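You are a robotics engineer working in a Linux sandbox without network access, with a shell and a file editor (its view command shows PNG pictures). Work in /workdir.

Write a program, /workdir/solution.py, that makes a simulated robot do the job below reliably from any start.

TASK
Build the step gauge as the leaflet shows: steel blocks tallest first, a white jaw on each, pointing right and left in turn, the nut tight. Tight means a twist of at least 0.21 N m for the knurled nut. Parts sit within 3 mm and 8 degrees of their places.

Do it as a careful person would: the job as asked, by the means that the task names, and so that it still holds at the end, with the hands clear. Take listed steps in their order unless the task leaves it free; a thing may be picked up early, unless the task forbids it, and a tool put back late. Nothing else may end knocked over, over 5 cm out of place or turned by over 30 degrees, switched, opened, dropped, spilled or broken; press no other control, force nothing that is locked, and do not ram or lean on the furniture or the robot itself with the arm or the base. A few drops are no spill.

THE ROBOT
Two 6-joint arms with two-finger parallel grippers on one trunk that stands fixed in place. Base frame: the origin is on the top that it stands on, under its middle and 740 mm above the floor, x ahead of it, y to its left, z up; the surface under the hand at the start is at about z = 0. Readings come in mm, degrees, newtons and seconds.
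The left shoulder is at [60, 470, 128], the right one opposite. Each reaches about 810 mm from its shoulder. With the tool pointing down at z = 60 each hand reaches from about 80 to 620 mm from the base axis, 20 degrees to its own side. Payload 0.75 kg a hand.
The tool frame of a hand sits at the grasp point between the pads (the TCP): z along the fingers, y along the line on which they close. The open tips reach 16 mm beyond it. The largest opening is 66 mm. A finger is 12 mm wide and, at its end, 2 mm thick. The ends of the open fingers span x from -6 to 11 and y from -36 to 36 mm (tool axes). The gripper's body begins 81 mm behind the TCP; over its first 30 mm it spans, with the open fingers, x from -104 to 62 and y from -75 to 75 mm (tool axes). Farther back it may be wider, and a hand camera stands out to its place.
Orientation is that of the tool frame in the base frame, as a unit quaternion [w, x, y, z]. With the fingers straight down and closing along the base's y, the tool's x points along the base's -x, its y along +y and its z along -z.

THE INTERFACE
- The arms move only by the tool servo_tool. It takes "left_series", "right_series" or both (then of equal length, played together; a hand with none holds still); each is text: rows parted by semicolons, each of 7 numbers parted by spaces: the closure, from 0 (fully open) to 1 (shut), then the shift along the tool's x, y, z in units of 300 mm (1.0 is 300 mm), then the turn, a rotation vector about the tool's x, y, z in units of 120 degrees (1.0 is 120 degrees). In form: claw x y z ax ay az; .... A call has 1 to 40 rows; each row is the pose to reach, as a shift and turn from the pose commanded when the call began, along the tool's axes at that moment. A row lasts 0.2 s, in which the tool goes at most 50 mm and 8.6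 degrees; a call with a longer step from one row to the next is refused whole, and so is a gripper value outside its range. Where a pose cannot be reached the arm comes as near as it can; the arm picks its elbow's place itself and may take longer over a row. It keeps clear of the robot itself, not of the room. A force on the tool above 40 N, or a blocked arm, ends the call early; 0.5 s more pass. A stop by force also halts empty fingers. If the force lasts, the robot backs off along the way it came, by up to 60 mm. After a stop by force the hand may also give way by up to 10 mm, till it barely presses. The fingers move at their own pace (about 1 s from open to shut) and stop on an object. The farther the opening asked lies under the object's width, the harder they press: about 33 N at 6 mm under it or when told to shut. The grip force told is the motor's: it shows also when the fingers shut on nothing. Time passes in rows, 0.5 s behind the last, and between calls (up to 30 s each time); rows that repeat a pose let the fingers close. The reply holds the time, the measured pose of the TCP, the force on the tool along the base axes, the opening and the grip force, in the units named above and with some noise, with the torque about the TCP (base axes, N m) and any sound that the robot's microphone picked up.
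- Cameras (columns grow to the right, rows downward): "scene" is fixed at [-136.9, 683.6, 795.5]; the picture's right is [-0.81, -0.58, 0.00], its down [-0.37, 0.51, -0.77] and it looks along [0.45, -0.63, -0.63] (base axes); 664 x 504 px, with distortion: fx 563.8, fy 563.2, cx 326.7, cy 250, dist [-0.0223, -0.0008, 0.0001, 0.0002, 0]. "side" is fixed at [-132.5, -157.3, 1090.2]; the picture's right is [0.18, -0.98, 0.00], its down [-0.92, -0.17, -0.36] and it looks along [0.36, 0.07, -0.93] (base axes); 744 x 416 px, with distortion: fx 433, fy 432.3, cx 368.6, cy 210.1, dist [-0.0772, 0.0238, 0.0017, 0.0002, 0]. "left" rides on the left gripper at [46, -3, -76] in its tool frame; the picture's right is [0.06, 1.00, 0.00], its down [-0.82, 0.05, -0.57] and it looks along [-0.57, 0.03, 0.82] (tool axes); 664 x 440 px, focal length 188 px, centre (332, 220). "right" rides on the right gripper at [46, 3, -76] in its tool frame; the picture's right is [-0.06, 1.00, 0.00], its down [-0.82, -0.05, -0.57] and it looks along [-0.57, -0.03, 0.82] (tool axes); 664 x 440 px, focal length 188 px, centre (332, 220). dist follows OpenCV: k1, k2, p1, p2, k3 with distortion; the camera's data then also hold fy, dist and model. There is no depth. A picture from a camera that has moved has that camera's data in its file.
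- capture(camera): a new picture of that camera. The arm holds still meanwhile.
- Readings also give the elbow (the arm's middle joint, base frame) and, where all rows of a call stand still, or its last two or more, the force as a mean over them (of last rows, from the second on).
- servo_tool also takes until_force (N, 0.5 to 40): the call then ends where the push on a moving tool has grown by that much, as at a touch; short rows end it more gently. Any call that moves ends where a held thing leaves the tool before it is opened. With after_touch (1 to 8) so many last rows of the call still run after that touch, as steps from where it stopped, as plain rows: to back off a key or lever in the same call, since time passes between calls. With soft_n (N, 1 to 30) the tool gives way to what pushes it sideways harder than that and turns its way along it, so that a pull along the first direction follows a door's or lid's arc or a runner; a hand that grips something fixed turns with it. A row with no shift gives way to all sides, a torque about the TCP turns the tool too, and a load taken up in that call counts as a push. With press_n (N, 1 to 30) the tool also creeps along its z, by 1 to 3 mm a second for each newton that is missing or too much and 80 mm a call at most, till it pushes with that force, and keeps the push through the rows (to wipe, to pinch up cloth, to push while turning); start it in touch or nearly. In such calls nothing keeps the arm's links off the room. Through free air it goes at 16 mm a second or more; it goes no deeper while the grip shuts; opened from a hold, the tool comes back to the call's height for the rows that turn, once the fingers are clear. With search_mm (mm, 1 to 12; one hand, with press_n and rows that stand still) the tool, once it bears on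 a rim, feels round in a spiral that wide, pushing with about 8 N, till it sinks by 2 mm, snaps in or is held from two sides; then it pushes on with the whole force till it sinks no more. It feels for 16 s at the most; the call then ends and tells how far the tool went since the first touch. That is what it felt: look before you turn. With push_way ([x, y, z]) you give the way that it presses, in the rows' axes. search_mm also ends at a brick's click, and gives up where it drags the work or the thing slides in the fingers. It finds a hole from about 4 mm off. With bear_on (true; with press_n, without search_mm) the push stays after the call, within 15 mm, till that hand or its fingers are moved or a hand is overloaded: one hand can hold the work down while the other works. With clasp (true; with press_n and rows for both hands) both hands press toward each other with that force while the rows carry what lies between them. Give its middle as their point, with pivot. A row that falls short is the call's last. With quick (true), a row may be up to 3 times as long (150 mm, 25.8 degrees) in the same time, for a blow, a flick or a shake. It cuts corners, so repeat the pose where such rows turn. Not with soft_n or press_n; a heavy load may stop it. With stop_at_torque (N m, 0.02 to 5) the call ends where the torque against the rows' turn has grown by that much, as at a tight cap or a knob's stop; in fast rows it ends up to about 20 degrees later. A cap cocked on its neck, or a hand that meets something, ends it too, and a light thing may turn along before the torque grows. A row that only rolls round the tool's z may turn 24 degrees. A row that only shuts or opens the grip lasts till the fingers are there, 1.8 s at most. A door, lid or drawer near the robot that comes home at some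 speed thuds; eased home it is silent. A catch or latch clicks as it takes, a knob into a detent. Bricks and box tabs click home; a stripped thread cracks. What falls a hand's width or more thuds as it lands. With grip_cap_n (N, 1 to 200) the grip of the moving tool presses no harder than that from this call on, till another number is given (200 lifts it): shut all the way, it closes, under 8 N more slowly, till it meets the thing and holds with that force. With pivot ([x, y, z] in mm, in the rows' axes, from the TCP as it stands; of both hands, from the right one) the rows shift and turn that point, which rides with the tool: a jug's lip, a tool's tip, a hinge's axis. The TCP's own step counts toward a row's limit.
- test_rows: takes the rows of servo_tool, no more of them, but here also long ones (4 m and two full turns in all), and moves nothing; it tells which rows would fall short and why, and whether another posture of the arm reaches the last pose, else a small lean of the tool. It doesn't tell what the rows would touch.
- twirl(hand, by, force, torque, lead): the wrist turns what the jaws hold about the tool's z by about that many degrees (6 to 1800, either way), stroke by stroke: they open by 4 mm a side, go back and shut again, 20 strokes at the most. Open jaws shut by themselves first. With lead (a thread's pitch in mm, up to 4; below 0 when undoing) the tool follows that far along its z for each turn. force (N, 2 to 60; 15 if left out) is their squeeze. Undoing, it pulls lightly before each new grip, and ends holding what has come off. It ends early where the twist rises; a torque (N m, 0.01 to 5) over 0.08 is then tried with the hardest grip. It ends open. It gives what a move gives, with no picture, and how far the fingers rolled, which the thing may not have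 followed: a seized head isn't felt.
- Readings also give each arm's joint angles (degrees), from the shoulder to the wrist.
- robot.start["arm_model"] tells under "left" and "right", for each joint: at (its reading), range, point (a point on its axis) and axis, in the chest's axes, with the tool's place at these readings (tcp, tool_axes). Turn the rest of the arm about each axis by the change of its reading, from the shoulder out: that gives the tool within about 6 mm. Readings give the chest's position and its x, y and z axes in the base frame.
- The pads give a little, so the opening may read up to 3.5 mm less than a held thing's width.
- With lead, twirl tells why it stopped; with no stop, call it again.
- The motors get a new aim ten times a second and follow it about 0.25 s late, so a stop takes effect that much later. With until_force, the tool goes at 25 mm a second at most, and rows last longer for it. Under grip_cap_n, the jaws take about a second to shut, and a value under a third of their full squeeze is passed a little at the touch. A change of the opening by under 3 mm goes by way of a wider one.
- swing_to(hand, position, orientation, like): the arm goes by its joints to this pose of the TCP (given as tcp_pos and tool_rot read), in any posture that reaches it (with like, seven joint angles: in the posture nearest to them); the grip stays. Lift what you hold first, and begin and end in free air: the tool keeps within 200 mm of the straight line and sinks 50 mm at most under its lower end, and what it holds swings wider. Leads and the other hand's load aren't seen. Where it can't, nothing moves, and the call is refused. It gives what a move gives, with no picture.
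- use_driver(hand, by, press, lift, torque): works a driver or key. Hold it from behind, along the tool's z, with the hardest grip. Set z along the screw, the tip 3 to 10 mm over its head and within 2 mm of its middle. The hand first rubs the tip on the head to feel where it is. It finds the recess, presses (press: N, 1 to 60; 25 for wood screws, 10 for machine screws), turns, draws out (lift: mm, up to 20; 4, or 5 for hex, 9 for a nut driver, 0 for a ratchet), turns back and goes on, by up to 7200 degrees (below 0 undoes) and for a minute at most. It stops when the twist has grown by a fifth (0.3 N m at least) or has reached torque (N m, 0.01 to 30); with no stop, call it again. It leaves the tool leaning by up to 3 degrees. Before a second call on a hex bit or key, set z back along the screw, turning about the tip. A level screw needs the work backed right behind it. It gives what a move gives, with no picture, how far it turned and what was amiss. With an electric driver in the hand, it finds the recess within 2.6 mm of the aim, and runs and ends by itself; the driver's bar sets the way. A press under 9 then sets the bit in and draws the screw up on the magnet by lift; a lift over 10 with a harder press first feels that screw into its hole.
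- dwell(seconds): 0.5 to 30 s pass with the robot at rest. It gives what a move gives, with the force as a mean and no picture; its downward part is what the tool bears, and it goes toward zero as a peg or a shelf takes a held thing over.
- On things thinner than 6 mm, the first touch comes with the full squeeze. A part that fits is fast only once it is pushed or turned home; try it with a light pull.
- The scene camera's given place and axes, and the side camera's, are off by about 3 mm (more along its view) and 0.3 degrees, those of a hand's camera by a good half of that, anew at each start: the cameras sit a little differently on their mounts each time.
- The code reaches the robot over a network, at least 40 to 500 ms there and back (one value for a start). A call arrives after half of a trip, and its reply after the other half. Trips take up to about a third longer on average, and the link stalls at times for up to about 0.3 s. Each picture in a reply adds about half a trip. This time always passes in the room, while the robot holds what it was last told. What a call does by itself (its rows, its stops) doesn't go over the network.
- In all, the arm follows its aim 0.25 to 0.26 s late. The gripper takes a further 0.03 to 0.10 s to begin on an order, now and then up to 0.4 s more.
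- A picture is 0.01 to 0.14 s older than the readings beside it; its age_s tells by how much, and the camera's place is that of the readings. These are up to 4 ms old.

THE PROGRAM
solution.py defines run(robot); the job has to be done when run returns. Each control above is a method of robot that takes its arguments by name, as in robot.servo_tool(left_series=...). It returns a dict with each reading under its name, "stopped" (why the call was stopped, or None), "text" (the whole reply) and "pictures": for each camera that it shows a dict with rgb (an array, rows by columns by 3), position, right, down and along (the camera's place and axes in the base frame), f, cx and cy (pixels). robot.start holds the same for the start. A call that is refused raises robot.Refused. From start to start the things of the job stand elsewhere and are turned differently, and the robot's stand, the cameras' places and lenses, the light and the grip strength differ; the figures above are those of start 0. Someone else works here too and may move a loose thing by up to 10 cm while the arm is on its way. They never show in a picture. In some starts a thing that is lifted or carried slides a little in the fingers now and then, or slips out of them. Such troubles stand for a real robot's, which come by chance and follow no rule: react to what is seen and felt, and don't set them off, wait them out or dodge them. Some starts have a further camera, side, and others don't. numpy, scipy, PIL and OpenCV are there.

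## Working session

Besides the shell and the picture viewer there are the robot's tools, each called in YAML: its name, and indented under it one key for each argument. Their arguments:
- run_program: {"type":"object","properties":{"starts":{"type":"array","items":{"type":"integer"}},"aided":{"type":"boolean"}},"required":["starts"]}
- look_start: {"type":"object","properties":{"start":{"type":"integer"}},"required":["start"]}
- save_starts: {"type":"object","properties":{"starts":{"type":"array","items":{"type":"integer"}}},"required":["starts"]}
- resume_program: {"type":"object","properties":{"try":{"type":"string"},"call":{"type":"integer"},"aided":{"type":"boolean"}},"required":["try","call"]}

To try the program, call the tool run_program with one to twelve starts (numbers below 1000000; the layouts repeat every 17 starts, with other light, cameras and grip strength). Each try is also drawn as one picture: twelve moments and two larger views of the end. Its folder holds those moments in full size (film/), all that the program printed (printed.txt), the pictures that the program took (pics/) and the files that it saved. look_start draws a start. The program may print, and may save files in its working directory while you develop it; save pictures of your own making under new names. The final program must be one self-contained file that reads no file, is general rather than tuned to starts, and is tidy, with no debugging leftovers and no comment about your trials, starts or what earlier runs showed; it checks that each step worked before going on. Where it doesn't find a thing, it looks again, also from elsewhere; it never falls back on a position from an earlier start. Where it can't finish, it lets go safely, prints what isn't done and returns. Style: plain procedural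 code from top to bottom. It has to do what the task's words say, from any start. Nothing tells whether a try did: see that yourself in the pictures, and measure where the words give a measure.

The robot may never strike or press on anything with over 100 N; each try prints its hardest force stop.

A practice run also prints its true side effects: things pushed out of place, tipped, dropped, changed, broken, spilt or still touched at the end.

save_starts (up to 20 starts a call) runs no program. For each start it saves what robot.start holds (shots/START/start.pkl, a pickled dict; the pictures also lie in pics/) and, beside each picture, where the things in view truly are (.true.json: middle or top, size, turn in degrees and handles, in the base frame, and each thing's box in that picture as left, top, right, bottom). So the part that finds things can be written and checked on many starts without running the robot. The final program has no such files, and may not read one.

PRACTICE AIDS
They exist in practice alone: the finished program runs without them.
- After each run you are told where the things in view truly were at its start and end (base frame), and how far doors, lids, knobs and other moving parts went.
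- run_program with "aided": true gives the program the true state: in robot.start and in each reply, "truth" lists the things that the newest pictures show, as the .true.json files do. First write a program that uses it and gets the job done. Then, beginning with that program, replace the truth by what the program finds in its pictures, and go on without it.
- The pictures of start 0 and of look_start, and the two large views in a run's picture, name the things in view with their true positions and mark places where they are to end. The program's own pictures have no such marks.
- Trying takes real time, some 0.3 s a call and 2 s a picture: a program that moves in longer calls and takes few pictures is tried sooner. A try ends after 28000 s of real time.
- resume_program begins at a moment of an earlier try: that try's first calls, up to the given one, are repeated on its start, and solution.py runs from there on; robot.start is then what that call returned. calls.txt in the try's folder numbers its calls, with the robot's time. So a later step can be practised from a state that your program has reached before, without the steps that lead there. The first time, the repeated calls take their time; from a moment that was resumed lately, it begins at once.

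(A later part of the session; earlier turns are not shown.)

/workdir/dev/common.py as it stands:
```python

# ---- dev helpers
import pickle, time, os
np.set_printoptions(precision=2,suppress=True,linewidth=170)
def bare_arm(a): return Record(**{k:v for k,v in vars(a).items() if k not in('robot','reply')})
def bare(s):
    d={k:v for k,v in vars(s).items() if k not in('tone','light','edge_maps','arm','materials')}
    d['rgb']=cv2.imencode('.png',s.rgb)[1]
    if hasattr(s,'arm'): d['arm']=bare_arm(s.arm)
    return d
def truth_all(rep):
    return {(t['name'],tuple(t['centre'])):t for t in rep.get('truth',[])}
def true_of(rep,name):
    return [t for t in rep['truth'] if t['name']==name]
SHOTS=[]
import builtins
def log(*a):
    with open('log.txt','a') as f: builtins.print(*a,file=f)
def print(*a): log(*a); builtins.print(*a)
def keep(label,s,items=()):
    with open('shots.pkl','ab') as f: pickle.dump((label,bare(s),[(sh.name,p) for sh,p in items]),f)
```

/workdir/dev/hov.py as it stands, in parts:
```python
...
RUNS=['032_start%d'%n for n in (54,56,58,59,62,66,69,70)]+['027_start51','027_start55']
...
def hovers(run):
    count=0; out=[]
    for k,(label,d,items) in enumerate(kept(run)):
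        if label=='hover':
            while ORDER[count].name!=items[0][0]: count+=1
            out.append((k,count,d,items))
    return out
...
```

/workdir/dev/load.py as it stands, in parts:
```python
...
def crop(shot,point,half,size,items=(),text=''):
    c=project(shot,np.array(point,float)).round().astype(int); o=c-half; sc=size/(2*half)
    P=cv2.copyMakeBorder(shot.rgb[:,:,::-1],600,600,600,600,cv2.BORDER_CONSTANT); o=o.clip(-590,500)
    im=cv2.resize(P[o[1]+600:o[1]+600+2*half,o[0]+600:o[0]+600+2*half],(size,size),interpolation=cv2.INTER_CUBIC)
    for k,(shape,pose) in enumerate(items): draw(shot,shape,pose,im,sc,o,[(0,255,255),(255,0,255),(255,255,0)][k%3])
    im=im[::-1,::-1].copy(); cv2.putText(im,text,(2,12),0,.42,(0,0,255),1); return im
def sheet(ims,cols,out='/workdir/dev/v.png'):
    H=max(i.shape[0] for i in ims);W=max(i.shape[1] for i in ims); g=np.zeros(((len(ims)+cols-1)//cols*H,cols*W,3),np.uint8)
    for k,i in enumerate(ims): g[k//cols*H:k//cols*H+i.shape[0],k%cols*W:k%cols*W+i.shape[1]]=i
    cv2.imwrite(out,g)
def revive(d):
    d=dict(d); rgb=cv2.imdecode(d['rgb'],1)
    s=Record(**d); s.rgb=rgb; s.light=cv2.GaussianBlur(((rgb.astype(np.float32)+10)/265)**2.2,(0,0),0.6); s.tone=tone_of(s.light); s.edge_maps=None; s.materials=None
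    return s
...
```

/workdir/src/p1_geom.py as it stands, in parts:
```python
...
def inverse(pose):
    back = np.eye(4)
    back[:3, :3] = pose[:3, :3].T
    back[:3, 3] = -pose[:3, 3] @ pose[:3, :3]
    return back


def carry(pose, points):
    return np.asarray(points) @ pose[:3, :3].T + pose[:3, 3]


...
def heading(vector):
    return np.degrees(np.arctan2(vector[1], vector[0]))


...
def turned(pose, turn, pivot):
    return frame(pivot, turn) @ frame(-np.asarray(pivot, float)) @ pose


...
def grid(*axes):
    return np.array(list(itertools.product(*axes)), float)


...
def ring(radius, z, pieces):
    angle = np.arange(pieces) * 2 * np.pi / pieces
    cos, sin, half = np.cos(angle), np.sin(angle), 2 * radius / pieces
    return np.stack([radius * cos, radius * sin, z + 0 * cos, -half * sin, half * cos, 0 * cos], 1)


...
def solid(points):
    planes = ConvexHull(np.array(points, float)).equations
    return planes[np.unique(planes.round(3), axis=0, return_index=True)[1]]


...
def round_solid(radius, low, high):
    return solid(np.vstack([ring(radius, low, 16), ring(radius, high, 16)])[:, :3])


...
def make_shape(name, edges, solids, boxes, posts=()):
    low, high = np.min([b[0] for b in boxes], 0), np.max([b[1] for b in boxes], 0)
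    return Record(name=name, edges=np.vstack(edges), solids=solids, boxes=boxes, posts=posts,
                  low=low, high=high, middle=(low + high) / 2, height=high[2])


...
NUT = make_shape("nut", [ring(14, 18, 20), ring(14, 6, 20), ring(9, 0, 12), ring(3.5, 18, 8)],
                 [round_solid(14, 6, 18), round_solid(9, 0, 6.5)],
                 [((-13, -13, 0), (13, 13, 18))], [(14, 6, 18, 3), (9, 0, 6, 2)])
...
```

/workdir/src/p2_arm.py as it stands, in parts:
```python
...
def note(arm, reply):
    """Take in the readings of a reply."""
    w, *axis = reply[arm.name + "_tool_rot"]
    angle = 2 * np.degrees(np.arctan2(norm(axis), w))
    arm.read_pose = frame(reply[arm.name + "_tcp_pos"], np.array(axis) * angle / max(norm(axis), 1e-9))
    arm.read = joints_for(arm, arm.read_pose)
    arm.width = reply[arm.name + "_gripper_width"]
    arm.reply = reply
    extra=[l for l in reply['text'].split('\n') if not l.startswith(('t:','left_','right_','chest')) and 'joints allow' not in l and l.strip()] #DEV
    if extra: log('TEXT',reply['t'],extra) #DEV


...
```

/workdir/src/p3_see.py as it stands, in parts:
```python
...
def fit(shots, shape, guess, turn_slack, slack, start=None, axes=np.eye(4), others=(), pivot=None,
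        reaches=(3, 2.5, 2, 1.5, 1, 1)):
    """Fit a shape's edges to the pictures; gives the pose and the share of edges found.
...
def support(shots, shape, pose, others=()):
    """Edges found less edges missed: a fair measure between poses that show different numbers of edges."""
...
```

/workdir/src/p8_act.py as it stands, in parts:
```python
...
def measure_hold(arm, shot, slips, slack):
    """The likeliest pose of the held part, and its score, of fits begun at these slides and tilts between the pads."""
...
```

resume_program:
  try: "runs/032_start62"
  call: 1012
  aided: true

```text
start 62: the program ran to its end; ended at 2537 s after 53 calls; force stops 0; side effects: none; picture: runs/040_start62/film.png
truly, at the start (base frame, mm): step gauge base middle [217.0, 40.0, 78.0], turned 54.0 degrees; thirty millimetre block middle [485.0, 253.0, 12.0], turned -140.0 degrees; ceramic jaw middle [212.0, -155.0, 5.0], turned -42.0 degrees; twenty-four millimetre block middle [245.0, 310.0, 12.0], turned 24.0 degrees; ceramic jaw middle [313.0, -234.0, 13.0], turned -122.0 degrees; eighteen millimetre block middle [466.0, 351.0, 15.0], turned 92.0 degrees; ceramic jaw middle [424.0, -214.0, 15.0], turned 162.0 degrees; twelve millimetre block middle [301.0, 205.0, 6.0], turned 75.0 degrees; ceramic jaw middle [448.0, -82.0, 5.0], turned -27.0 degrees; knurled nut middle [341.0, -319.0, 9.0], turned 150.0 degrees; jaw board middle [359.0, -170.0, 8.0], turned -85.0 degrees; step gauge leaflet middle [627.0, 39.0, 133.0], turned -90.0 degrees; block board middle [381.0, 349.0, 6.0], turned -78.0 degrees
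truly, at the end (base frame, mm): step gauge base middle [217.0, 41.0, 78.0], turned 54.0 degrees; thirty millimetre block middle [216.0, 41.0, 37.0], turned 54.0 degrees; ceramic jaw middle [230.0, 59.0, 119.0], turned 53.0 degrees; twenty-four millimetre block middle [216.0, 41.0, 74.0], turned -36.0 degrees; ceramic jaw middle [204.0, 23.0, 91.0], turned -126.0 degrees; eighteen millimetre block middle [217.0, 41.0, 105.0], turned -126.0 degrees; ceramic jaw middle [230.0, 58.0, 57.0], turned 54.0 degrees; twelve millimetre block middle [217.0, 41.0, 130.0], turned -37.0 degrees; ceramic jaw middle [203.0, 24.0, 141.0], turned -128.0 degrees; knurled nut middle [217.0, 41.0, 155.0], turned -18.0 degrees; jaw board middle [359.0, -170.0, 8.0], turned -85.0 degrees; block board middle [381.0, 349.0, 6.0], turned -78.0 degrees; step gauge leaflet middle [627.0, 39.0, 133.0], turned -90.0 degrees
press of base, trunk or arm so far: 47 N', 'stops so far: 3']
     J6 -123 [ 0.2 -0.3  0.5] 26.6 0.11 [-1.1, -5.1, -0.8]
TEXT 2504.6 ['hardest press of base, trunk or arm so far: 47 N', 'stops so far: 3']
     J6 -117 [ 0.3 -0.5  0.4] 26.6 0.22 [1.4, 3.3, 0.2]
TEXT 2506.0 ['hardest press of base, trunk or arm so far: 47 N', 'stops so far: 3']
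     J6 -111 [ 0.4 -0.5  0.3] 26.6 0.23 [2.9, 11.3, 6.5]
TEXT 2507.5 ['hardest press of base, trunk or arm so far: 47 N', 'stops so far: 3']
     J6 -105 [ 0.3 -0.1  0.3] 26.6 0.2 [-3.6, -11.2, -6.7]
TEXT 2509.0 ['hardest press of base, trunk or arm so far: 47 N', 'stops so far: 3']
     J6 -99 [ 0.4 -0.1  0.4] 26.5 0.28 [1.1, -1.8, 0.2]
TEXT 2510.5 ['hardest press of base, trunk or arm so far: 47 N', 'stops so far: 3']
0.24000000000000002 base [217.  41.  78.] y54 t0.0  nut [217.  41. 155.] y-18 t0.0
TEXT 2512.4 ['hardest press of base, trunk or arm so far: 47 N', 'stops so far: 3']
TEXT 2514.5 ['hardest press of base, trunk or arm so far: 47 N', 'stops so far: 3']
TEXT 2516.0 ['hardest press of base, trunk or arm so far: 47 N', 'stops so far: 3']
TEXT 2518.3 ['hardest press of base, trunk or arm so far: 47 N', 'stops so far: 3']
   nut 0.77 [-0.1  0.2] z 145.9 t 2518.3
TEXT 2520.5 ['hardest press of base, trunk or arm so far: 47 N', 'stops so far: 3']
TEXT 2522.4 ['hardest press of base, trunk or arm so far: 47 N', 'stops so far: 3']
TEXT 2523.9 ['hardest press of base, trunk or arm so far: 47 N', 'stops so far: 3']
TEXT 2525.3 ['hardest press of base, trunk or arm so far: 47 N', 'stops so far: 3']
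TEXT 2527.0 ['hardest press of base, trunk or arm so far: 47 N', 'stops so far: 3']
     hold [ 2.8 -0.5 21.8] 27.1
base [217.  41.  78.] y54 t0.0  nut [217.  41. 155.] y-18 t0.0
TEXT 2528.8 ['hardest press of base, trunk or arm so far: 47 N', 'stops so far: 3']
     J6 -147 [-0.3 -0.4 -0. ] 27.3 0.17 [3.2, 6.0, 0.3]
TEXT 2530.3 ['hardest press of base, trunk or arm so far: 47 N', 'stops so far: 3']
     J6 -141 [-0.7 -0.9  0.1] 27.3 0.13 [0.7, 1.8, 0.3]
TEXT 2531.7 ['hardest press of base, trunk or arm so far: 47 N', 'stops so far: 3']
     J6 -134 [-0.8 -0.8  0.1] 26.9 -0.01 [0.4, 2.9, 0.6]
TEXT 2533.2 ['hardest press of base, trunk or arm so far: 47 N', 'stops so far: 3']
0.15000000000000002 base [217.  41.  78.] y54 t0.0  nut [217.  41. 155.] y-19 t0.0
TEXT 2535.2 ['hardest press of base, trunk or arm so far: 47 N', 'stops so far: 3']
TEXT 2537.2 ['hardest press of base, trunk or arm so far: 47 N', 'stops so far: 3']
```

```bash
cd /workdir && grep -v TEXT runs/040_start62/printed.txt; python3 - <<'E'
def sub(p,a,b):
    s=open(p).read(); assert s.count(a)==1,(p,a,s.count(a)); open(p,'w').write(s.replace(a,b))
sub('/workdir/src/p2_arm.py',"if extra: log('TEXT',reply['t'],extra) #DEV","if any(l not in SEEN for l in extra): log('TEXT',reply['t'],[l for l in extra if l not in SEEN]); SEEN.update(l for l in extra if 'so far' in l) #DEV")
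E
echo 'SEEN=set()' >> dev/common.py; grep -l "twirl" runs/*/solution.py | head -3; grep -h twists runs/032*/log.txt
```

```text
   nut 0.77 [-0.2  0.5] z 146.7 t 2470.6
     hold [ 4.3 -0.5 20.9] 26.7
base [217.  41.  78.] y54 t0.0  nut [217.  41. 155.] y61 t0.0
False -112.5205904428277 base [217.  41.  78.] y54 t0.0  nut [217.  41. 155.] y23 t0.0
   nut 0.78 [ 0.  -0.1] z 146.6 t 2489.7
     hold [ 4.3 -0.4 23.1] 26.8
base [217.  41.  78.] y54 t0.0  nut [217.  41. 155.] y24 t0.0
     J6 -146 [-0.1 -0.1  0.3] 26.7 0.03 [0.4, 4.3, 0.6]
     J6 -140 [-0.1 -0.1  0.6] 26.6 0.13 [-3.3, -9.0, -3.4]
     J6 -134 [-0.1 -0.1  0.6] 26.6 0.12 [-2.2, -7.2, -0.9]
     J6 -128 [-0.  -0.4  0.5] 26.6 0.14 [-2.9, -10.7, -2.7]
     J6 -123 [ 0.2 -0.3  0.5] 26.6 0.11 [-1.1, -5.1, -0.8]
     J6 -117 [ 0.3 -0.5  0.4] 26.6 0.22 [1.4, 3.3, 0.2]
     J6 -111 [ 0.4 -0.5  0.3] 26.6 0.23 [2.9, 11.3, 6.5]
     J6 -105 [ 0.3 -0.1  0.3] 26.6 0.2 [-3.6, -11.2, -6.7]
     J6 -99 [ 0.4 -0.1  0.4] 26.5 0.28 [1.1, -1.8, 0.2]
0.24000000000000002 base [217.  41.  78.] y54 t0.0  nut [217.  41. 155.] y-18 t0.0
   nut 0.77 [-0.1  0.2] z 145.9 t 2518.3
     hold [ 2.8 -0.5 21.8] 27.1
base [217.  41.  78.] y54 t0.0  nut [217.  41. 155.] y-18 t0.0
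     J6 -147 [-0.3 -0.4 -0. ] 27.3 0.17 [3.2, 6.0, 0.3]
     J6 -141 [-0.7 -0.9  0.1] 27.3 0.13 [0.7, 1.8, 0.3]
     J6 -134 [-0.8 -0.8  0.1] 26.9 -0.01 [0.4, 2.9, 0.6]
0.15000000000000002 base [217.  41.  78.] y54 t0.0  nut [217.  41. 155.] y-19 t0.0
runs/020_start0/solution.py
runs/021_start0/solution.py
runs/022_start0/solution.py
   twists [0.1, 0.18, 0.22, 0.28, 0.33] J6 -105
   twists [0.15, 0.19, 0.2, 0.27, 0.24, 0.28, 0.37] J6 -91
   twists [0.14, 0.21, 0.19, 0.25, 0.25, 0.28, 0.26, 0.3] J6 -84
   twists [0.15, 0.13, 0.13, 0.08, -0.01, -0.02, 0.03, -0.01, 0.02, 0.0, 0.06, -0.03, 0.02, 0.0, 0.04, -0.02, 0.05, 0.03, 0.05, -0.02, 0.01, -0.03] J6 154
   twists [0.13, 0.15, 0.26, 0.31, 0.36] J6 -98
   twists [0.18, 0.16, 0.19, 0.21, 0.21, 0.21, 0.24, 0.32, 0.31] J6 -84
```

```bash
cd /workdir && export OMP_NUM_THREADS=1 && cat > /tmp/q2.py <<'E'
exec(open('/workdir/dev/hov.py').read().split("if __name__")[0])
ims=[]
for run in RUNS:
    for k,count,d,items in hovers(run):
        if count<8: continue
        s=revive(d); pose=items[0][1]; hold=inverse(s.tool)@pose
        tip=heading((-hold[2,2],-hold[0,2])); res=[]
        for t in (-8,-4,0,4,8):
            g=s.tool@turned(hold,(0,t-tip,0),carry(hold,(0,0,12)))
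            p,sc=fit([s],NUT,g,(.4,.3,.4),(2,.4,2),None,s.tool,reaches=(3,2,1.5,1,1)); res.append((support([s],NUT,p),p))
        print(run[-2:],k,'tip %.1f'%tip,hold[:3,3].round(1),np.array([r[0] for r in res]).round(1),(inverse(s.tool)@res[2][1])[:3,3].round(1))
        if abs(tip)>3 or len(ims)<1: ims.append(crop(s,carry(pose,(0,0,12)),42,330,[(NUT,pose),(NUT,res[2][1])],'%s %d %.1f'%(run[-2:],k,tip)))
sheet(ims[:8],4)
E
python3 /tmp/q2.py
```

```text
54 91 tip -1.0 [ 1.   0.1 21.3] [ 5.9 15.2 16.3 16.1 15.2] [ 1.3  0.1 21.3]
54 92 tip 5.1 [ 1.6  0.2 22.6] [ 9.4 12.3 15.9 16.5 15.1] [ 0.7  0.2 22.9]
56 85 tip -1.2 [ 0.2 -0.  19.9] [ 7.2 13.3 15.  15.2 12.1] [ 0.5 -0.1 19.8]
56 86 tip 4.2 [ 0.9  0.1 20.7] [ 7.2 12.4 14.  15.  12.5] [ 0.2  0.2 20.5]
58 84 tip -1.2 [ 0.4  0.  23.5] [11.  13.9 15.5 15.3 13.1] [ 0.6  0.  23.5]
58 85 tip -0.5 [ 0.4  0.1 24. ] [ 7.7 11.8 14.7 14.7 11.9] [ 0.5  0.1 24.1]
59 85 tip -1.5 [-0.8  0.  21.7] [ 8.1 12.8 13.8 13.5 11.4] [-0.5  0.  21.8]
59 86 tip 5.0 [ 0.   0.1 22.8] [ 7.3  8.8 12.4 15.6 14.5] [-0.9  0.1 23. ]
62 122 tip -2.9 [-0.7 -0.2 19.4] [11.7 16.4 14.7 16.2 13.1] [-0.2 -0.2 19.4]
62 123 tip 3.1 [ 0.6 -0.2 18.6] [ 9.8 15.9 14.4 16.3 11.4] [ 0.3 -0.3 18.6]
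66 86 tip -1.3 [ 2.1 -0.3 21.9] [ 8.3 13.7 16.  15.9 14.4] [ 2.5 -0.3 21.4]
66 87 tip -1.2 [ 1.9 -0.3 22.5] [ 8.9 12.5 14.9 15.1 13.9] [ 2.2 -0.3 22.4]
69 95 tip -0.5 [ 1.2 -0.1 20.9] [10.9 13.8 17.5 15.8 13.8] [ 1.4 -0.1 20.7]
69 96 tip -0.6 [ 1.1 -0.1 20.9] [ 8.2 13.6 17.5 15.9 14.2] [ 1.3 -0.1 20.8]
69 97 tip -0.8 [ 1.2 -0.1 20.7] [10.9 14.7 17.9 16.  14.3] [ 1.5 -0.1 20.6]
69 98 tip -0.6 [ 1.1 -0.1 21. ] [ 8.8 14.5 17.5 15.7 14. ] [ 1.4 -0.  20.8]
70 85 tip -3.4 [ 1.7 -0.2 20.8] [11.6 17.  13.6 15.  10.6] [ 2.5 -0.2 20.5]
70 86 tip -3.4 [ 1.7 -0.2 20.7] [12.1 15.9 13.8 15.4 10.7] [ 2.2  0.  20.7]
51 75 tip 4.8 [ 1.9 -0.2 20. ] [ 8.1 12.6 15.2 16.1 14.1] [ 1.3 -0.2 19.4]
51 76 tip 5.3 [ 2.1 -0.2 19.8] [ 8.3 10.5 14.2 15.8 13.9] [ 1.1 -0.3 20.2]
55 89 tip -2.2 [-1.  -0.3 20.7] [11.7 17.3 16.1 16.3 13.6] [-0.5 -0.3 20.6]
55 90 tip -2.0 [-0.9 -0.3 20.6] [12.3 16.3 16.6 15.2 10.3] [-0.1 -0.2 20. ]
```

View /workdir/dev/v.png

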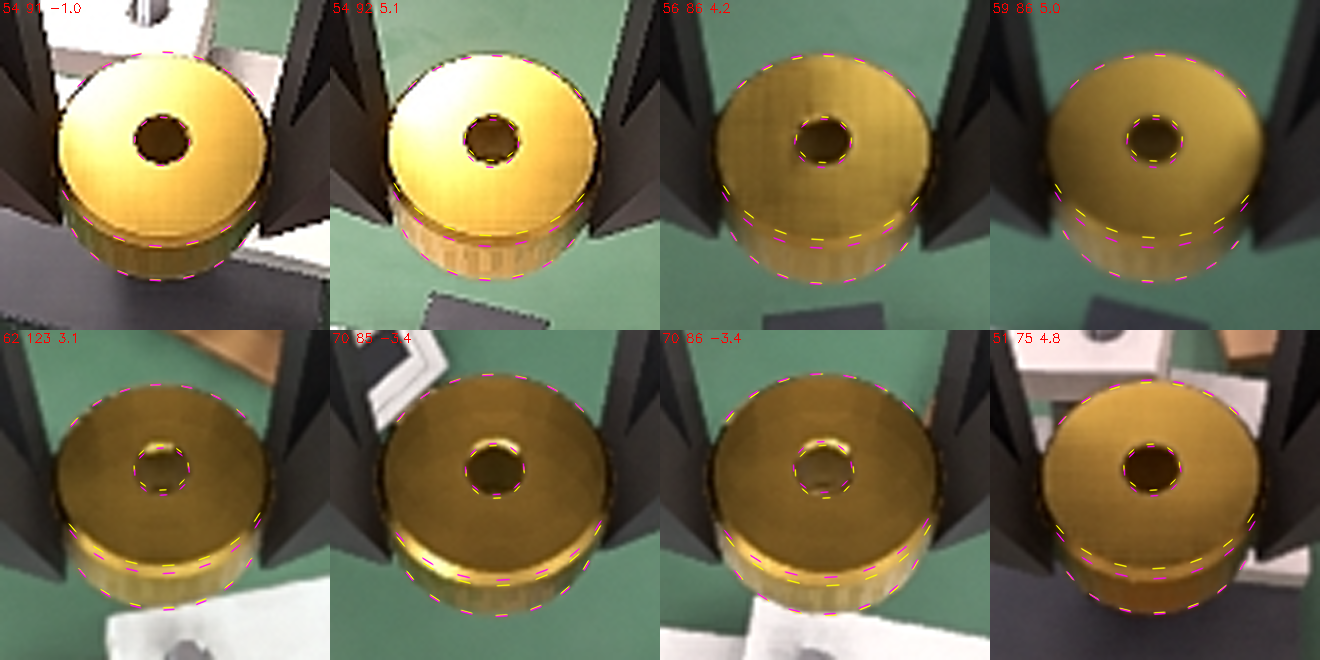

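```bash
cd /workdir && export OMP_NUM_THREADS=1 && cat > /tmp/q2.py <<'E'
exec(open('/workdir/dev/hov.py').read().split("if __name__")[0])
H=[(revive(d),items[0][1]) for run in RUNS for k,count,d,items in hovers(run) if count==8]
def nut(c,c2,hole):
    rings=[(14-c,18),(14,18-c),(14,6+c2),(14-c2,6)]
    return make_shape("nut",[ring(*r,20) for r in rings[:3+(c2>0)]]+[ring(9,0,12),ring(hole,18,8)],[solid(np.vstack([ring(*r,20) for r in rings])[:,:3]),round_solid(9,0,6.5)],[((-13,-13,0),(13,13,18))],[(14,7,17,3),(9,0,6,2)])
for c,c2,hole in ((.8,0,3.5),(1,0,3.5),(1.2,0,3.5),(1,1,3.5),(1,.6,3.5),(1,1,3.2),(1,1,3.8)):
    N=nut(c,c2,hole); T=[];X=[];SC=[]
    for s,pose in H:
        hold=inverse(s.tool)@pose; tip=heading((-hold[2,2],-hold[0,2]))
        arm=Record(load=N,hold=turned(hold,(0,-tip,0),carry(hold,(0,0,12))))
        p,sc=measure_hold(arm,s,grid((0,-2.5,2.5),(0,3),(0,-8,8)),1); h=inverse(s.tool)@p
        T.append(heading((-h[2,2],-h[0,2]))); X.append(h[:3,3]); SC.append(sc)
    print(c,c2,hole,'score %.3f'%np.mean(SC),np.mean(X,0),np.round(T,1))
E
python3 /tmp/q2.py
```

```text
0.8 0 3.5 score 0.807 [ 1.2  -0.07 19.8 ] [ 0.8  0.7  0.1  0.3  0.3  0.6 -0.8  0.9 -1.3 -0.8  0.1  0.5  0.8  0.8  0.8  0.7 -1.9 -1.7  0.3  0.5 -0.6 -0.6]
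1 0 3.5 score 0.819 [ 1.24 -0.07 19.41] [ 0.2  0.2 -0.2 -0.2 -0.1  0.1 -0.7  0.1 -1.9 -1.6 -0.2 -0.   0.5  0.6  0.2  0.3 -2.4 -2.3 -0.2 -0.1 -1.1 -1. ]
1.2 0 3.5 score 0.801 [ 1.3  -0.07 18.97] [-0.4 -0.4 -0.9 -0.9 -0.5 -0.5 -1.1 -0.7 -2.6 -2.2 -0.7 -0.5  0.1  0.1 -0.3 -0.2 -2.9 -2.6 -0.8 -0.8 -1.7 -1.5]
1 1 3.5 score 0.809 [ 1.86 -0.06 18.85] [ 1.5  1.3  0.8  0.8  0.9  1.1  0.   1.  -1.3 -1.   0.7  1.   1.6  1.5  1.3  1.3 -1.4 -1.2  0.9  1.  -0.1  0.1]
1 0.6 3.5 score 0.817 [ 1.64 -0.06 19.04] [ 0.9  0.9  0.4  0.4  0.4  0.7 -0.2  0.6 -1.2 -1.   0.4  0.6  1.2  1.1  0.8  0.9 -1.8 -1.6  0.5  0.6 -0.5 -0.3]
1 1 3.2 score 0.783 [ 1.82 -0.07 18.92] [ 1.4  1.3  0.8  0.7  1.1  1.   0.1  0.9 -1.  -1.2  0.5  0.9  1.4  1.4  1.2  1.2 -1.4 -1.2  1.   0.6 -0.2 -0. ]
1 1 3.8 score 0.796 [ 1.87 -0.06 18.86] [ 1.4  1.3  1.   1.   1.1  1.2  0.3  1.  -0.9 -0.6  0.9  1.1  1.7  1.6  1.4  1.4 -1.3 -1.3  0.9  0.3 -0.2  0.3]
```

```bash
cd /workdir; ls src dev; wc -l src/*.py; cat dev/mk.sh; cat src/p9_nut.py; cat src/p9_z_job.py
```

```text
dev:
__pycache__
al1.py
base2.py
bias1.py
brief.sh
cal1.py
cal2.pkl
cal2.py
cal3.py
cal4.py
cal5.py
cal6.py
cal7.py
col1.py
common.py
d1.py
d2.py
fake.py
findcall.py
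fitbase.py
fitfing.py
full_032.py
h1.py
h2.py
h3.py
hov.py
id1.py
id2.py
id3.py
id4.py
kin0.py
layouts.py
lf1.py
lib0.py
load.py
meas1.py
mk.sh
plan1.py
plan2.py
s1.pkl
s2.pkl
self1.py
self2.py
sheet.py
sheet_scene0.png
sheet_scene1.png
sheet_scene2.png
sheet_side0.png
sheet_side1.png
sheet_side2.png
show1.py
showshots.py
sv1.py
sv2.py
t1.py
t2.py
t3.py
t4.py
t5.py
t_62.py
t_66.py
t_cal.py
t_ins.py
t_jam.py
t_lib.py
t_map.py
t_phys.py
t_probe.py
t_roll.py
t_self.py
t_settle.py
t_sv.py
t_text.py
tile.py
tilt1.py
v.png
v2.png
vis0.py

src:
p1_geom.py
p2_arm.py
p3_see.py
p4_plan.py
p5_cal.py
p6_a_survey.py
p6_b_find.py
p7_grip.py
p8_act.py
p9_nut.py
p9_z_job.py
  178 src/p1_geom.py
  153 src/p2_arm.py
  204 src/p3_see.py
  185 src/p4_plan.py
   83 src/p5_cal.py
  179 src/p6_a_survey.py
  180 src/p6_b_find.py
  179 src/p7_grip.py
  282 src/p8_act.py
   88 src/p9_nut.py
   95 src/p9_z_job.py
 1806 total
#!/bin/bash
cd /workdir; cat src/p*.py dev/common.py "$@" > solution.py; python3 -m py_compile solution.py && echo ok


# ---------------------------------------------------------------- the nut

TIGHT, ENOUGH = 0.33, 0.27  # N m at the wrist, aimed for and least: the 0.21 asked for, plus the wrist's friction
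ROLL_END = 152
NUT_TOP = ROD_TOP + 15


def roll_to(arm, angle):
    """Roll the wrist alone."""
    by = angle - arm.read[5]
    count = int(abs(by) / 22) + 1
    rows = [about_z(by * (k + 1) / count) for k in range(count)]
    send(arm, np.eye(4), rows + rows[-1:] * 2)
    arm.goal = arm.read


def turn_nut(arm, nut, by, **options):
    """Turn the held nut clockwise about its own axis."""
    tool, arm.goal = tool_now(arm), arm.read
    angles = np.linspace(0, by, int(abs(by) / 18) + 2)[1:]
    path = [joints_for(arm, turned(tool, (0, 0, -angle), nut[:3, 3])) for angle in angles]
    return follow(arm, path, free=False, **options)


def can_turn_on(arm, nut, width):
    """The wrist has room left, the nut isn't creeping out of the pads, and the hand isn't dragging the gauge."""
    drift = norm((tool_now(arm) @ arm.hold - nut)[:2, 3])
    return arm.read[5] < ROLL_END - 8 and arm.width > width - 0.8 and drift < 3


def run_down(arm, nut):
    """One stroke; True if the nut still runs freely."""
    width = arm.width
    while can_turn_on(arm, nut, width):
        if not turn_nut(arm, nut, min(76, ROLL_END - arm.read[5]), stop_at_torque=0.1):
            return False
        log('     J6 %.0f'%arm.read[5],(tool_now(arm)@arm.hold-nut)[:3,3].round(1),arm.width,arm.reply[arm.name+'_moment'][2],arm.reply[arm.name+'_force']) #DEV
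    return True


def draw_tight(arm, nut):
    """Turn on in small steps; gives the highest twist that two of them in a row have met."""
    width, twists, best = arm.width, [0], 0
    while len(twists) < 10 and best < TIGHT and twists[-1] > best - 0.1 and can_turn_on(arm, nut, width):
        turn_nut(arm, nut, 6)
        twists.append(arm.reply[arm.name + "_moment"][2])
        best = max(best, np.mean(twists[-2:]))
        log('     J6 %.0f'%arm.read[5],(tool_now(arm)@arm.hold-nut)[:3,3].round(1),arm.width,arm.reply[arm.name+'_moment'][2],arm.reply[arm.name+'_force']) #DEV
    turn_nut(arm, nut, -2)
    return best


def over_nut(arm, nut, height):
    """The hand upright, at its present roll, with the middle of the pads over the nut and the tips at this height."""
    return frame((*nut[:2, 3], 0), (0, 0, heading(tool_now(arm)[:, 0]))) @ grip_at(0, height, 0, 1)


def let_go_of_nut(arm, nut):
    set_fingers(arm, 50)
    straight(arm, over_nut(arm, nut, NUT_TOP + 5), pace=8)


def sight_nut(arm, nut):
    """Roll back over the nut, with two pictures on the way; gives its pose."""
    shots, steps = [], np.arange(-12, 12.1, 1.5)
    for angle in (90 - ROLL_END, -ROLL_END):
        roll_to(arm, angle)
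        shots.append(look(arm))
    start, _ = scan(shots, NUT, nut, grid(steps, steps, range(-6, 7, 2)))
    pose, score = fit(shots, NUT, start, 0.5, 4, reaches=(4, 3, 2, 1.5, 1, 1))
    log('   nut %.2f'%score,(pose-nut)[:2,3].round(1),'z %.1f'%pose[2,3],'t',arm.reply['t']); [keep('nut',s,[(NUT,pose),(NUT,nut)]) for s in shots] #DEV
    if score < 0.5:
        raise Trouble("the nut is not to be seen on the rod")
    return frame(pose[:3, 3])


def take_hold_of_nut(arm, nut):
    tool = over_nut(arm, nut, nut[2, 3] + 6)
    straight(arm, over_nut(arm, nut, NUT_TOP + 3), pace=8)
    straight(arm, tool, pace=6)
    settle(arm, tool, within=1.3)
    set_fingers(arm, 0)
    arm.hold = inverse(tool_now(arm)) @ nut
    log('     hold',arm.hold[:3,3].round(1),arm.width) #DEV
    if not 23 < arm.width < 30:
        raise Trouble("the fingers have missed the nut")


# ---------------------------------------------------------------- the job

def map_table(cell):
    """Find the base, learn the arms' errors from it, then find all else."""
    shots = survey(cell)
    find_leaflet(cell, shots)
    find_base(cell, shots)
    calibrate(cell)
    for shot in shots:
        place_shot(shot)
    for s in shots: keep('survey',s) #DEV
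    find_leaflet(cell, shots)
    find_boards(cell, shots)
    cell.mapped = True
    take_stock(cell, shots)


def bring(cell, parts):
    """Take one of the parts to the rod, or to a spot from where it is handier."""
    plan = plan_for(cell, parts)
    arm = plan.pick.arm
    g=plan.pick.grip; log('PLAN t%d'%max(a.reply['t'] for a in cell.arms),parts[0].shape.name,plan.pick.part.middle.round(),arm.name,'lean',round(heading((-g[2,2],-g[0,2]))),'flip',int(g[0,0]>0),'cost %.0f'%plan.cost,'open',plan.pick.opening,'relay %s'%plan.spot[:2,3].round() if plan.rod is None else 'drop %d'%plan.rod.drop) #DEV
    cell.failed.append((arm.name, plan.pick.kind))
    pick_up(cell, plan.pick)
    if plan.rod is None:
        put_down(cell, arm, plan.spot)
    elif arm.load is NUT:
        screw_on(cell, arm, plan.rod.spin)
    else:
        put_on_rod(cell, arm, plan.rod.spin)
    cell.failed.pop()


def next_move(cell, shape):
    loaded = [arm for arm in cell.arms if arm.load is not None]
    parts = [part for part in cell.parts if part.shape is shape]
    if loaded:
        set_aside(cell, loaded[0])
    elif not cell.mapped:
        map_table(cell)
    elif not parts:
        take_stock(cell, survey(cell))
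    else:
        bring(cell, parts)


def back_off(cell):
    """Raise each hand straight up from whatever it is near."""
    for arm in cell.arms:
        if arm.load is None and arm.opening < 30:
            set_fingers(arm, 40)
        tool = tool_now(arm)
        height = ROD_TOP + 50 if norm((tool - cell.base.pose)[:2, 3]) < 80 else 80
        if tool[2, 3] < height:
            straight(arm, shift(0, 0, height - tool[2, 3]) @ tool, pace=8, free=False)


def add_part(cell, shape):
    """Work till one more part is on the rod."""
    count, cell.failed = len(cell.built), []
    for _ in range(14):
        try:
            next_move(cell, shape)
        except (Trouble, cell.robot.Refused) as trouble:
            print(f"Trying again: {trouble}.")
            back_off(cell)
        if len(cell.built) > count:
            return
    raise Trouble(f"the {shape.name} could not be put on")


def clear_hands(cell):
    for arm in cell.arms:
        if arm.load is not None:
            set_aside(cell, arm)
        park(cell, arm)


def run(robot):
    cell = make_cell(robot)
    try:
        rise_home(cell)
        for shape in ORDER:
            add_part(cell, shape)
    except (Trouble, robot.Refused) as trouble:
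        print(f"Stopped: {trouble}.")
    try:
        clear_hands(cell)
    except (Trouble, robot.Refused) as trouble:
        print(f"The hands are not back: {trouble}.")
    undone = [shape.name for shape in ORDER[len(cell.built):]]
    print("Not put on: " + ", ".join(undone) + "." if undone else "The step gauge is built.")
    log('END t%d cpu %d'%(max(a.reply['t'] for a in cell.arms),time.process_time())) #DEV
```

```bash
cd /workdir; cat src/p8_act.py
```

```text
# ---------------------------------------------------------------- handling

def holds(arm):
    return -4.5 < arm.width - 2 * arm.load.high[1] < 2.5


def measure_hold(arm, shot, slips, slack):
    """The likeliest pose of the held part, and its score, of fits begun at these slides and tilts between the pads."""
    shape, guess = arm.load, shot.tool @ arm.hold
    pads = carry(inverse(arm.hold), (4, 0, 9))
    starts = [shot.tool @ shift(4 + x, 0, 9 + z) @ about_y(tip) @ shift(-4, 0, -9) @ arm.hold for x, z, tip in slips]
    fits = [fit([shot], shape, guess, (0.4, 4 * slack, 0.4), (2 * slack, 0.4, 2 * slack), start, shot.tool,
                pivot=pads, reaches=(4, 3, 2, 1.5, 1, 1)) for start in starts]
    return max(fits, key=lambda result: support([shot], shape, result[0])
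               - 0.2 / slack * norm(turn_of(result[0] @ inverse(guess))))


def check_hold(arm, shot):
    """Find how the part sits between the fingers, where it may have slid or tipped; False if that isn't clear."""
    h0=arm.hold #DEV
    if not holds(arm):
        name, arm.load = arm.load.name, None
        raise Trouble(f"the {name} has left the fingers")
    pose, score = measure_hold(arm, shot, grid((0, -2.5, 2.5), (0, 3), (0, -8, 8)), 1)
    if score < 0.55:
        far_pose, far_score = measure_hold(arm, shot, grid(range(-10, 11, 5), (-4, 1, 6), range(-36, 37, 12)), 4)
        log('   wide %.2f %.2f'%(score,far_score)); keep('wide',shot,[(arm.load,pose),(arm.load,far_pose)]) #DEV
        if far_score > score + 0.08:
            pose, score = far_pose, far_score
    if score > 0.4:
        arm.hold = inverse(shot.tool) @ pose
    log('   hold %.2f'%score,(arm.hold-h0)[:3,3].round(1),'tip %.1f'%turn_of(arm.hold@inverse(h0))[1],'w',arm.width) #DEV
    return score > 0.4


def sight_part(cell, arm, pick):
    """Look at the part from over it, and correct its pose; a part that isn't there is forgotten."""
    part, shot = pick.part, look(arm)
    others, steps = others_near(cell, part.middle, part), np.arange(-9, 9.1, 1)
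    start, _ = scan([shot], part.shape, part.pose, grid(steps, steps, [0]), others)
    pose, score = fit([shot], part.shape, start, (0.7, 0.7, 2), (4, 4, 1.2), others=others)
    log('  sight %.2f'%score,(pose-part.pose)[:3,3].round(1),turn_of(pose@inverse(part.pose)).round(1)); keep('pick',shot,[(part.shape,pose)]) #DEV
    if score < 0.45:
        forget(cell, part)
        raise Trouble(f"the {part.shape.name} is not where it was")
    move_thing(part, pose)


def forget(cell, part):
    """Blocks are told apart by comparing them, so a doubt about one is a doubt about all."""
    blocks = [other for other in cell.parts if other.shape is not JAW and other.shape is not NUT]
    doubtful = blocks if any(part is block for block in blocks) else [part]
    cell.parts = [other for other in cell.parts if not any(other is one for one in doubtful)]


def pick_up(cell, pick):
    arm, part = pick.arm, pick.part
    tool = part.pose @ pick.symmetry @ pick.grip
    up = way_out(tool)
    set_fingers(arm, pick.opening)
    go(cell, arm, frame(40 * up) @ tool)
    sight_part(cell, arm, pick)
    tool = part.pose @ pick.symmetry @ pick.grip
    straight(arm, frame(14 * up) @ tool, pace=15)
    settle(arm, frame(14 * up) @ tool, within=1, tries=2)
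    straight(arm, tool, pace=8)
    settle(arm, tool, within=1.2, tries=1)
    arm.load, arm.hold = part.shape, inverse(pick.grip)
    arm.hold[[0, 2], 3] = (inverse(tool_now(arm)) @ part.pose @ pick.symmetry)[[0, 2], 3]
    log('  at grip',(inverse(tool)@tool_now(arm))[:3,3].round(1),arm.reply[arm.name+'_force'],arm.reply['stopped']) #DEV
    set_fingers(arm, 0)
    if holds(arm):
        straight(arm, frame(35 * up) @ tool, pace=12, free=False)
    if not holds(arm):
        log('  width',arm.width) #DEV
        arm.load = None
        set_fingers(arm, max(pick.opening, min(WIDEST, arm.width + 10)))
        forget(cell, part)
        raise Trouble(f"the fingers did not get the {part.shape.name}")
    cell.parts = [other for other in cell.parts if other is not part]


def put_down(cell, arm, spot):
    go(cell, arm, shift(0, 0, 30) @ spot @ inverse(arm.hold))
    check_hold(arm, look(arm))
    tool = spot @ inverse(arm.hold)
    tool[2, 3] += max(0, 1 - carry(tool, finger_points(arm.width))[:, 2].min())
    straight(arm, shift(0, 0, 10) @ tool, pace=15)
    straight(arm, shift(0, 0, -1) @ tool, pace=6)
    cell.parts.append(make_thing(arm.load, spot))
    set_fingers(arm, 2 * arm.load.high[1] + 18)
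    arm.load = None
    straight(arm, shift(0, 0, 40) @ tool, pace=15, free=False)


def set_aside(cell, arm):
    """Put the held part on a free spot, from where it can be taken anew."""
    check_hold(arm, look(arm))
    part = make_thing(arm.load, tool_now(arm) @ arm.hold)
    grips = [Record(arm=arm, kind=rise, grip=shift(0, 0, rise) @ inverse(arm.hold), cost=rise) for rise in (0, 5, 15)]
    plans = relay_plan(cell, part, grips, rod_options(cell, part.shape, obstacles(cell)))
    if not plans:
        raise Trouble(f"no spot to set the {part.shape.name} down")
    put_down(cell, arm, plans[0].spot)


def sight_rod(cell, arm, shot):
    """The base's pose as this arm finds it from here."""
    others = solids_of(cell.built + [Record(shape=arm.load, pose=shot.tool @ arm.hold)])
    pose, score = scan([shot], BASE, cell.base.pose, table_moves(7, 0.75), others)
    for _ in range(2):
        pose, score = fit([shot], BASE, pose, (0.5, 0.5, 1), (3, 3, 1.5), others=others, pivot=(0, 0, 120))
    return pose, score


def hole_place(arm, base):
    """Where the held part's lower mouth is, in the axes of the gauge's base."""
    return (inverse(base) @ tool_now(arm) @ arm.hold)[:3, 3]


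def lookouts(cell, arm, spin):
    """Two poses beside the rod from which the camera sees its tip past the held part, at different angles."""
    marks = carry(cell.base.pose, np.vstack([grid((-2, 2), (-2, 2), (ROD_TOP - 8, ROD_TOP)),
                                             grid((-11, 11), (15, 22.5), [REST_TOP])]))
    screens = [placed(finger, shift(0, side * arm.width / 2, 0)) for finger, side in zip(FINGER, (-1, 1))]
    screens += [placed(planes, arm.hold) for planes in arm.load.solids]
    options, steps = [], range(-52, 53, 13)
    for x, y, z in grid(steps, steps, (2, 14, 30, 50)):
        tool = cell.base.pose @ shift(x, y, LOWEST_HOVER + z) @ spin @ inverse(arm.hold)
        covered = np.any([hidden(carry(inverse(tool), marks), arm.camera[:3, 3], planes, -2) for planes in screens], 0)
        across, down, along = carry(inverse(tool @ arm.camera), marks).T
        covered |= (np.abs(across) > 1.6 * along) | (np.abs(down) > 1.05 * along)
        ray = (tool @ arm.camera)[:3, 3] - marks[0]
        ray /= norm(ray)
        steep = max(0, ray[2] - 0.88) * (arm.load is NUT)  # from straight above, the last jaw's edges mislead
        options.append(Record(tool=tool, ray=ray, cost=150 * covered.mean() + 1000 * steep + norm((x, y, z)) + 10 * (z < 9)))
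    things, cargo, chosen = obstacles(cell), cargo_points(arm.load, arm.hold), []

    def usable(option):
        joints = joints_for(arm, option.tool)
        return joint_room(joints) > 3 and free_room(arm, joints, things, arm.width, cargo) > 6

    for _ in range(2):
        best = next(filter(usable, cheapest(options, None)), None)
        if best is None:
            raise Trouble(f"the {arm.load.name} cannot be held over the rod")
        chosen.insert(0, best.tool)
        for option in options:
            option.cost -= 200 * min(0.6, norm(option.ray - best.ray))
    return chosen


def view_rod(cell, arm, spin):
    """See how the held part and the rod lie; gives the base's pose, with the tip where the sight lines cross."""
    old_tip = carry(cell.base.pose, (0, 0, ROD_TOP))
    firmness, pull, turns = np.eye(3) / 6 ** 2, np.zeros(3), []
    for tool in lookouts(cell, arm, spin):
        go(cell, arm, tool)
        shot = look(arm)
        if not check_hold(arm, shot):
            raise Trouble(f"the {arm.load.name} sits badly in the fingers")
        base, score = sight_rod(cell, arm, shot)
        log('   base %.2f'%score,carry(inverse(cell.base.pose)@base,(0,0,156)).round(1),turn_of(base@inverse(cell.base.pose)),'from',hole_place(arm,base).round()); keep('hover',shot,[(arm.load,shot.tool@arm.hold),(BASE,base)]) #DEV
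        if score > 0.45:
            tip = carry(base, (0, 0, ROD_TOP))
            ray = tip - shot.pose[:3, 3]
            along = np.outer(ray, ray) / (ray @ ray)
            weight = (np.eye(3) - along) / 0.45 ** 2 + along / 2.2 ** 2
            firmness, pull = firmness + weight, pull + weight @ (tip - old_tip)
            turns.append(turn_of(base @ inverse(cell.base.pose)))
    if not turns:
        cell.mapped = False
        raise Trouble("the base is not where it was")
    log('   tip at',(np.linalg.solve(firmness, pull)@cell.base.pose[:3,:3]).round(1)) #DEV
    return frame(np.linalg.solve(firmness, pull)) @ turned(cell.base.pose, np.mean(turns, 0) * (0.5, 0.5, 1), old_tip)


def bearing(arm, tool, force):
    """The joint angles to aim for so that the held part, kept at this pose by what is under it, presses straight down."""
    joints = joints_for(arm, tool)
    rises = [(tool_at(arm, joints + step) @ arm.hold - tool @ arm.hold)[2, 3] for step in np.eye(6)]
    return joints - force * np.degrees(np.degrees(rises) / 1000 / STIFFNESS)


def wiggle(arm, tool, radius, force=0):
    """Move to and fro across a pose in several directions, pressing down lightly."""
    star = [shift(*point[:2], 0) @ tool for point in ring(radius, 0, 5)[[0, 2, 4, 1, 3, 0]]]
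    follow(arm, [bearing(arm, pose, force) for pose in [tool] + star + [tool]], pace=2, free=False)


def press_on(arm, base, tool):
    """From the pose in which the part just meets the tip, press on little by little; True if the rod goes in."""
    hold = arm.hold
    for depth in (2, 5, 8, 12):
        goal = frame(-depth * base[:3, 2]) @ tool
        straight(arm, goal, pace=2.5, free=depth < 4)
        b=hole_place(arm,base) #DEV
        if hole_place(arm, base)[2] > ROD_TOP - 3:
            wiggle(arm, goal, 1.8)
        check_hold(arm, look(arm))
        place = hole_place(arm, base)
        log('   depth',depth,b.round(1),place.round(1),arm.reply[arm.name+'_force']) #DEV
        if place[2] < ROD_TOP - (2.8 if arm.load is NUT else 5):
            return norm(place[:2]) < 5
        if place[2] > ROD_TOP - 2.5 and (depth > 7 or norm(turn_of(arm.hold @ inverse(hold))) > 3):
            return False
    return False


def hold_over_tip(cell, arm, spin, aim):
    """Bring the part's hole just over the rod; gives the base's pose and the tool's pose at the touch."""
    base = view_rod(cell, arm, spin)
    touch = base @ shift(*aim, ROD_TOP) @ spin @ inverse(arm.hold)
    if rod_cost(arm, touch, obstacles(cell), arm.load, ROD_TOP)[1] is None:
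        raise Trouble(f"the {arm.load.name} has shifted too far in the fingers")
    straight(arm, shift(0, 0, 9) @ touch, pace=12)
    straight(arm, shift(0, 0, 3) @ touch, pace=6)
    settle(arm, shift(0, 0, 3) @ touch, within=0.8, tries=3)
    log('   aim',np.array(aim),'above',hole_place(arm,base).round(1)) #DEV
    return base, touch


def find_tip(cell, arm, spin):
    """Feel for the rod's tip with the part's hole, round the place that the camera gives; gives the base's pose."""
    for aim in [(0, 0), (0, 0), *ring(2, 0, 4)[:, :2], (0, 0), *ring(3.5, 0, 6)[:, :2]]:
        base, touch = hold_over_tip(cell, arm, spin, aim)
        if press_on(arm, base, touch):
            return base
        lift_off(arm, base)
    raise Trouble(f"the {arm.load.name} does not go onto the rod")


def slide_down(arm, base, spin, level):
    """Slide the part down the rod in steps, going along with where the rod guides it; gives what is left to go."""
    def on_axis(left):
        return base @ shift(*axis, level + left) @ spin @ inverse(arm.hold)

    def left():
        return hole_place(arm, base)[2] - level

    axis, stalls = hole_place(arm, base)[:2] / 2, 0
    while stalls < 5:
        before = left()
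        step = min(before + 2.5, 8 if before + level > ROD_TOP - 24 else 18)
        straight(arm, on_axis(before - step), pace=5, free=False)
        log('    slide',hole_place(arm,base).round(1),'step %.1f'%step,arm.reply[arm.name+'_force']) #DEV
        if before - left() > 0.7 * step:
            axis = 0.4 * axis + 0.5 * hole_place(arm, base)[:2]
        if left() < 3 or before - left() < 0.4 * step:
            check_hold(arm, look(arm))
            if left() < 3 + stalls:
                break
            stalls += 1
            straight(arm, on_axis(left() + 1), pace=4, free=False)
            wiggle(arm, on_axis(left() - 1), 1 + 0.4 * stalls, 4 + stalls)
            log('    unjam',hole_place(arm,base).round(1),arm.reply[arm.name+'_force'],axis) #DEV
    return left()


def lift_off(arm, base):
    """Raise the part till it is clear of the rod's tip."""
    straight(arm, frame((ROD_TOP + 12 - hole_place(arm, base)[2]) * base[:3, 2]) @ tool_now(arm), pace=6, free=False)


def put_on_rod(cell, arm, spin):
    shape, level = arm.load, stack_top(cell)
    seat = shift(0, 0, level) @ spin
    base = find_tip(cell, arm, spin)
    drop = rod_cost(arm, base @ seat @ inverse(arm.hold), obstacles(cell), shape, level)[1] or 0
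    left = slide_down(arm, base, spin, level + drop) + drop
    log('   down',round(left,1),'drop',drop,hole_place(arm,base).round(1),level) #DEV
    if left > 7 and level + left > ROD_TOP - 26:
        lift_off(arm, base)
        raise Trouble(f"the {shape.name} sticks at the top of the rod")
    set_fingers(arm, 2 * shape.high[1] + 12)
    arm.load = None
    cell.built.append(make_thing(shape, cell.base.pose @ seat))
    lift_off(arm, base)
    keep('after',look(arm),[(shape,base@seat),(BASE,base)]) #DEV
    for s in close_shots(cell,carry(cell.base.pose,(0,0,level+10)),170,(45,58),2) if len(cell.built)%3==2 else []: keep('stack',s,[(shape,cell.base.pose@seat),(BASE,cell.base.pose)]) #DEV
```

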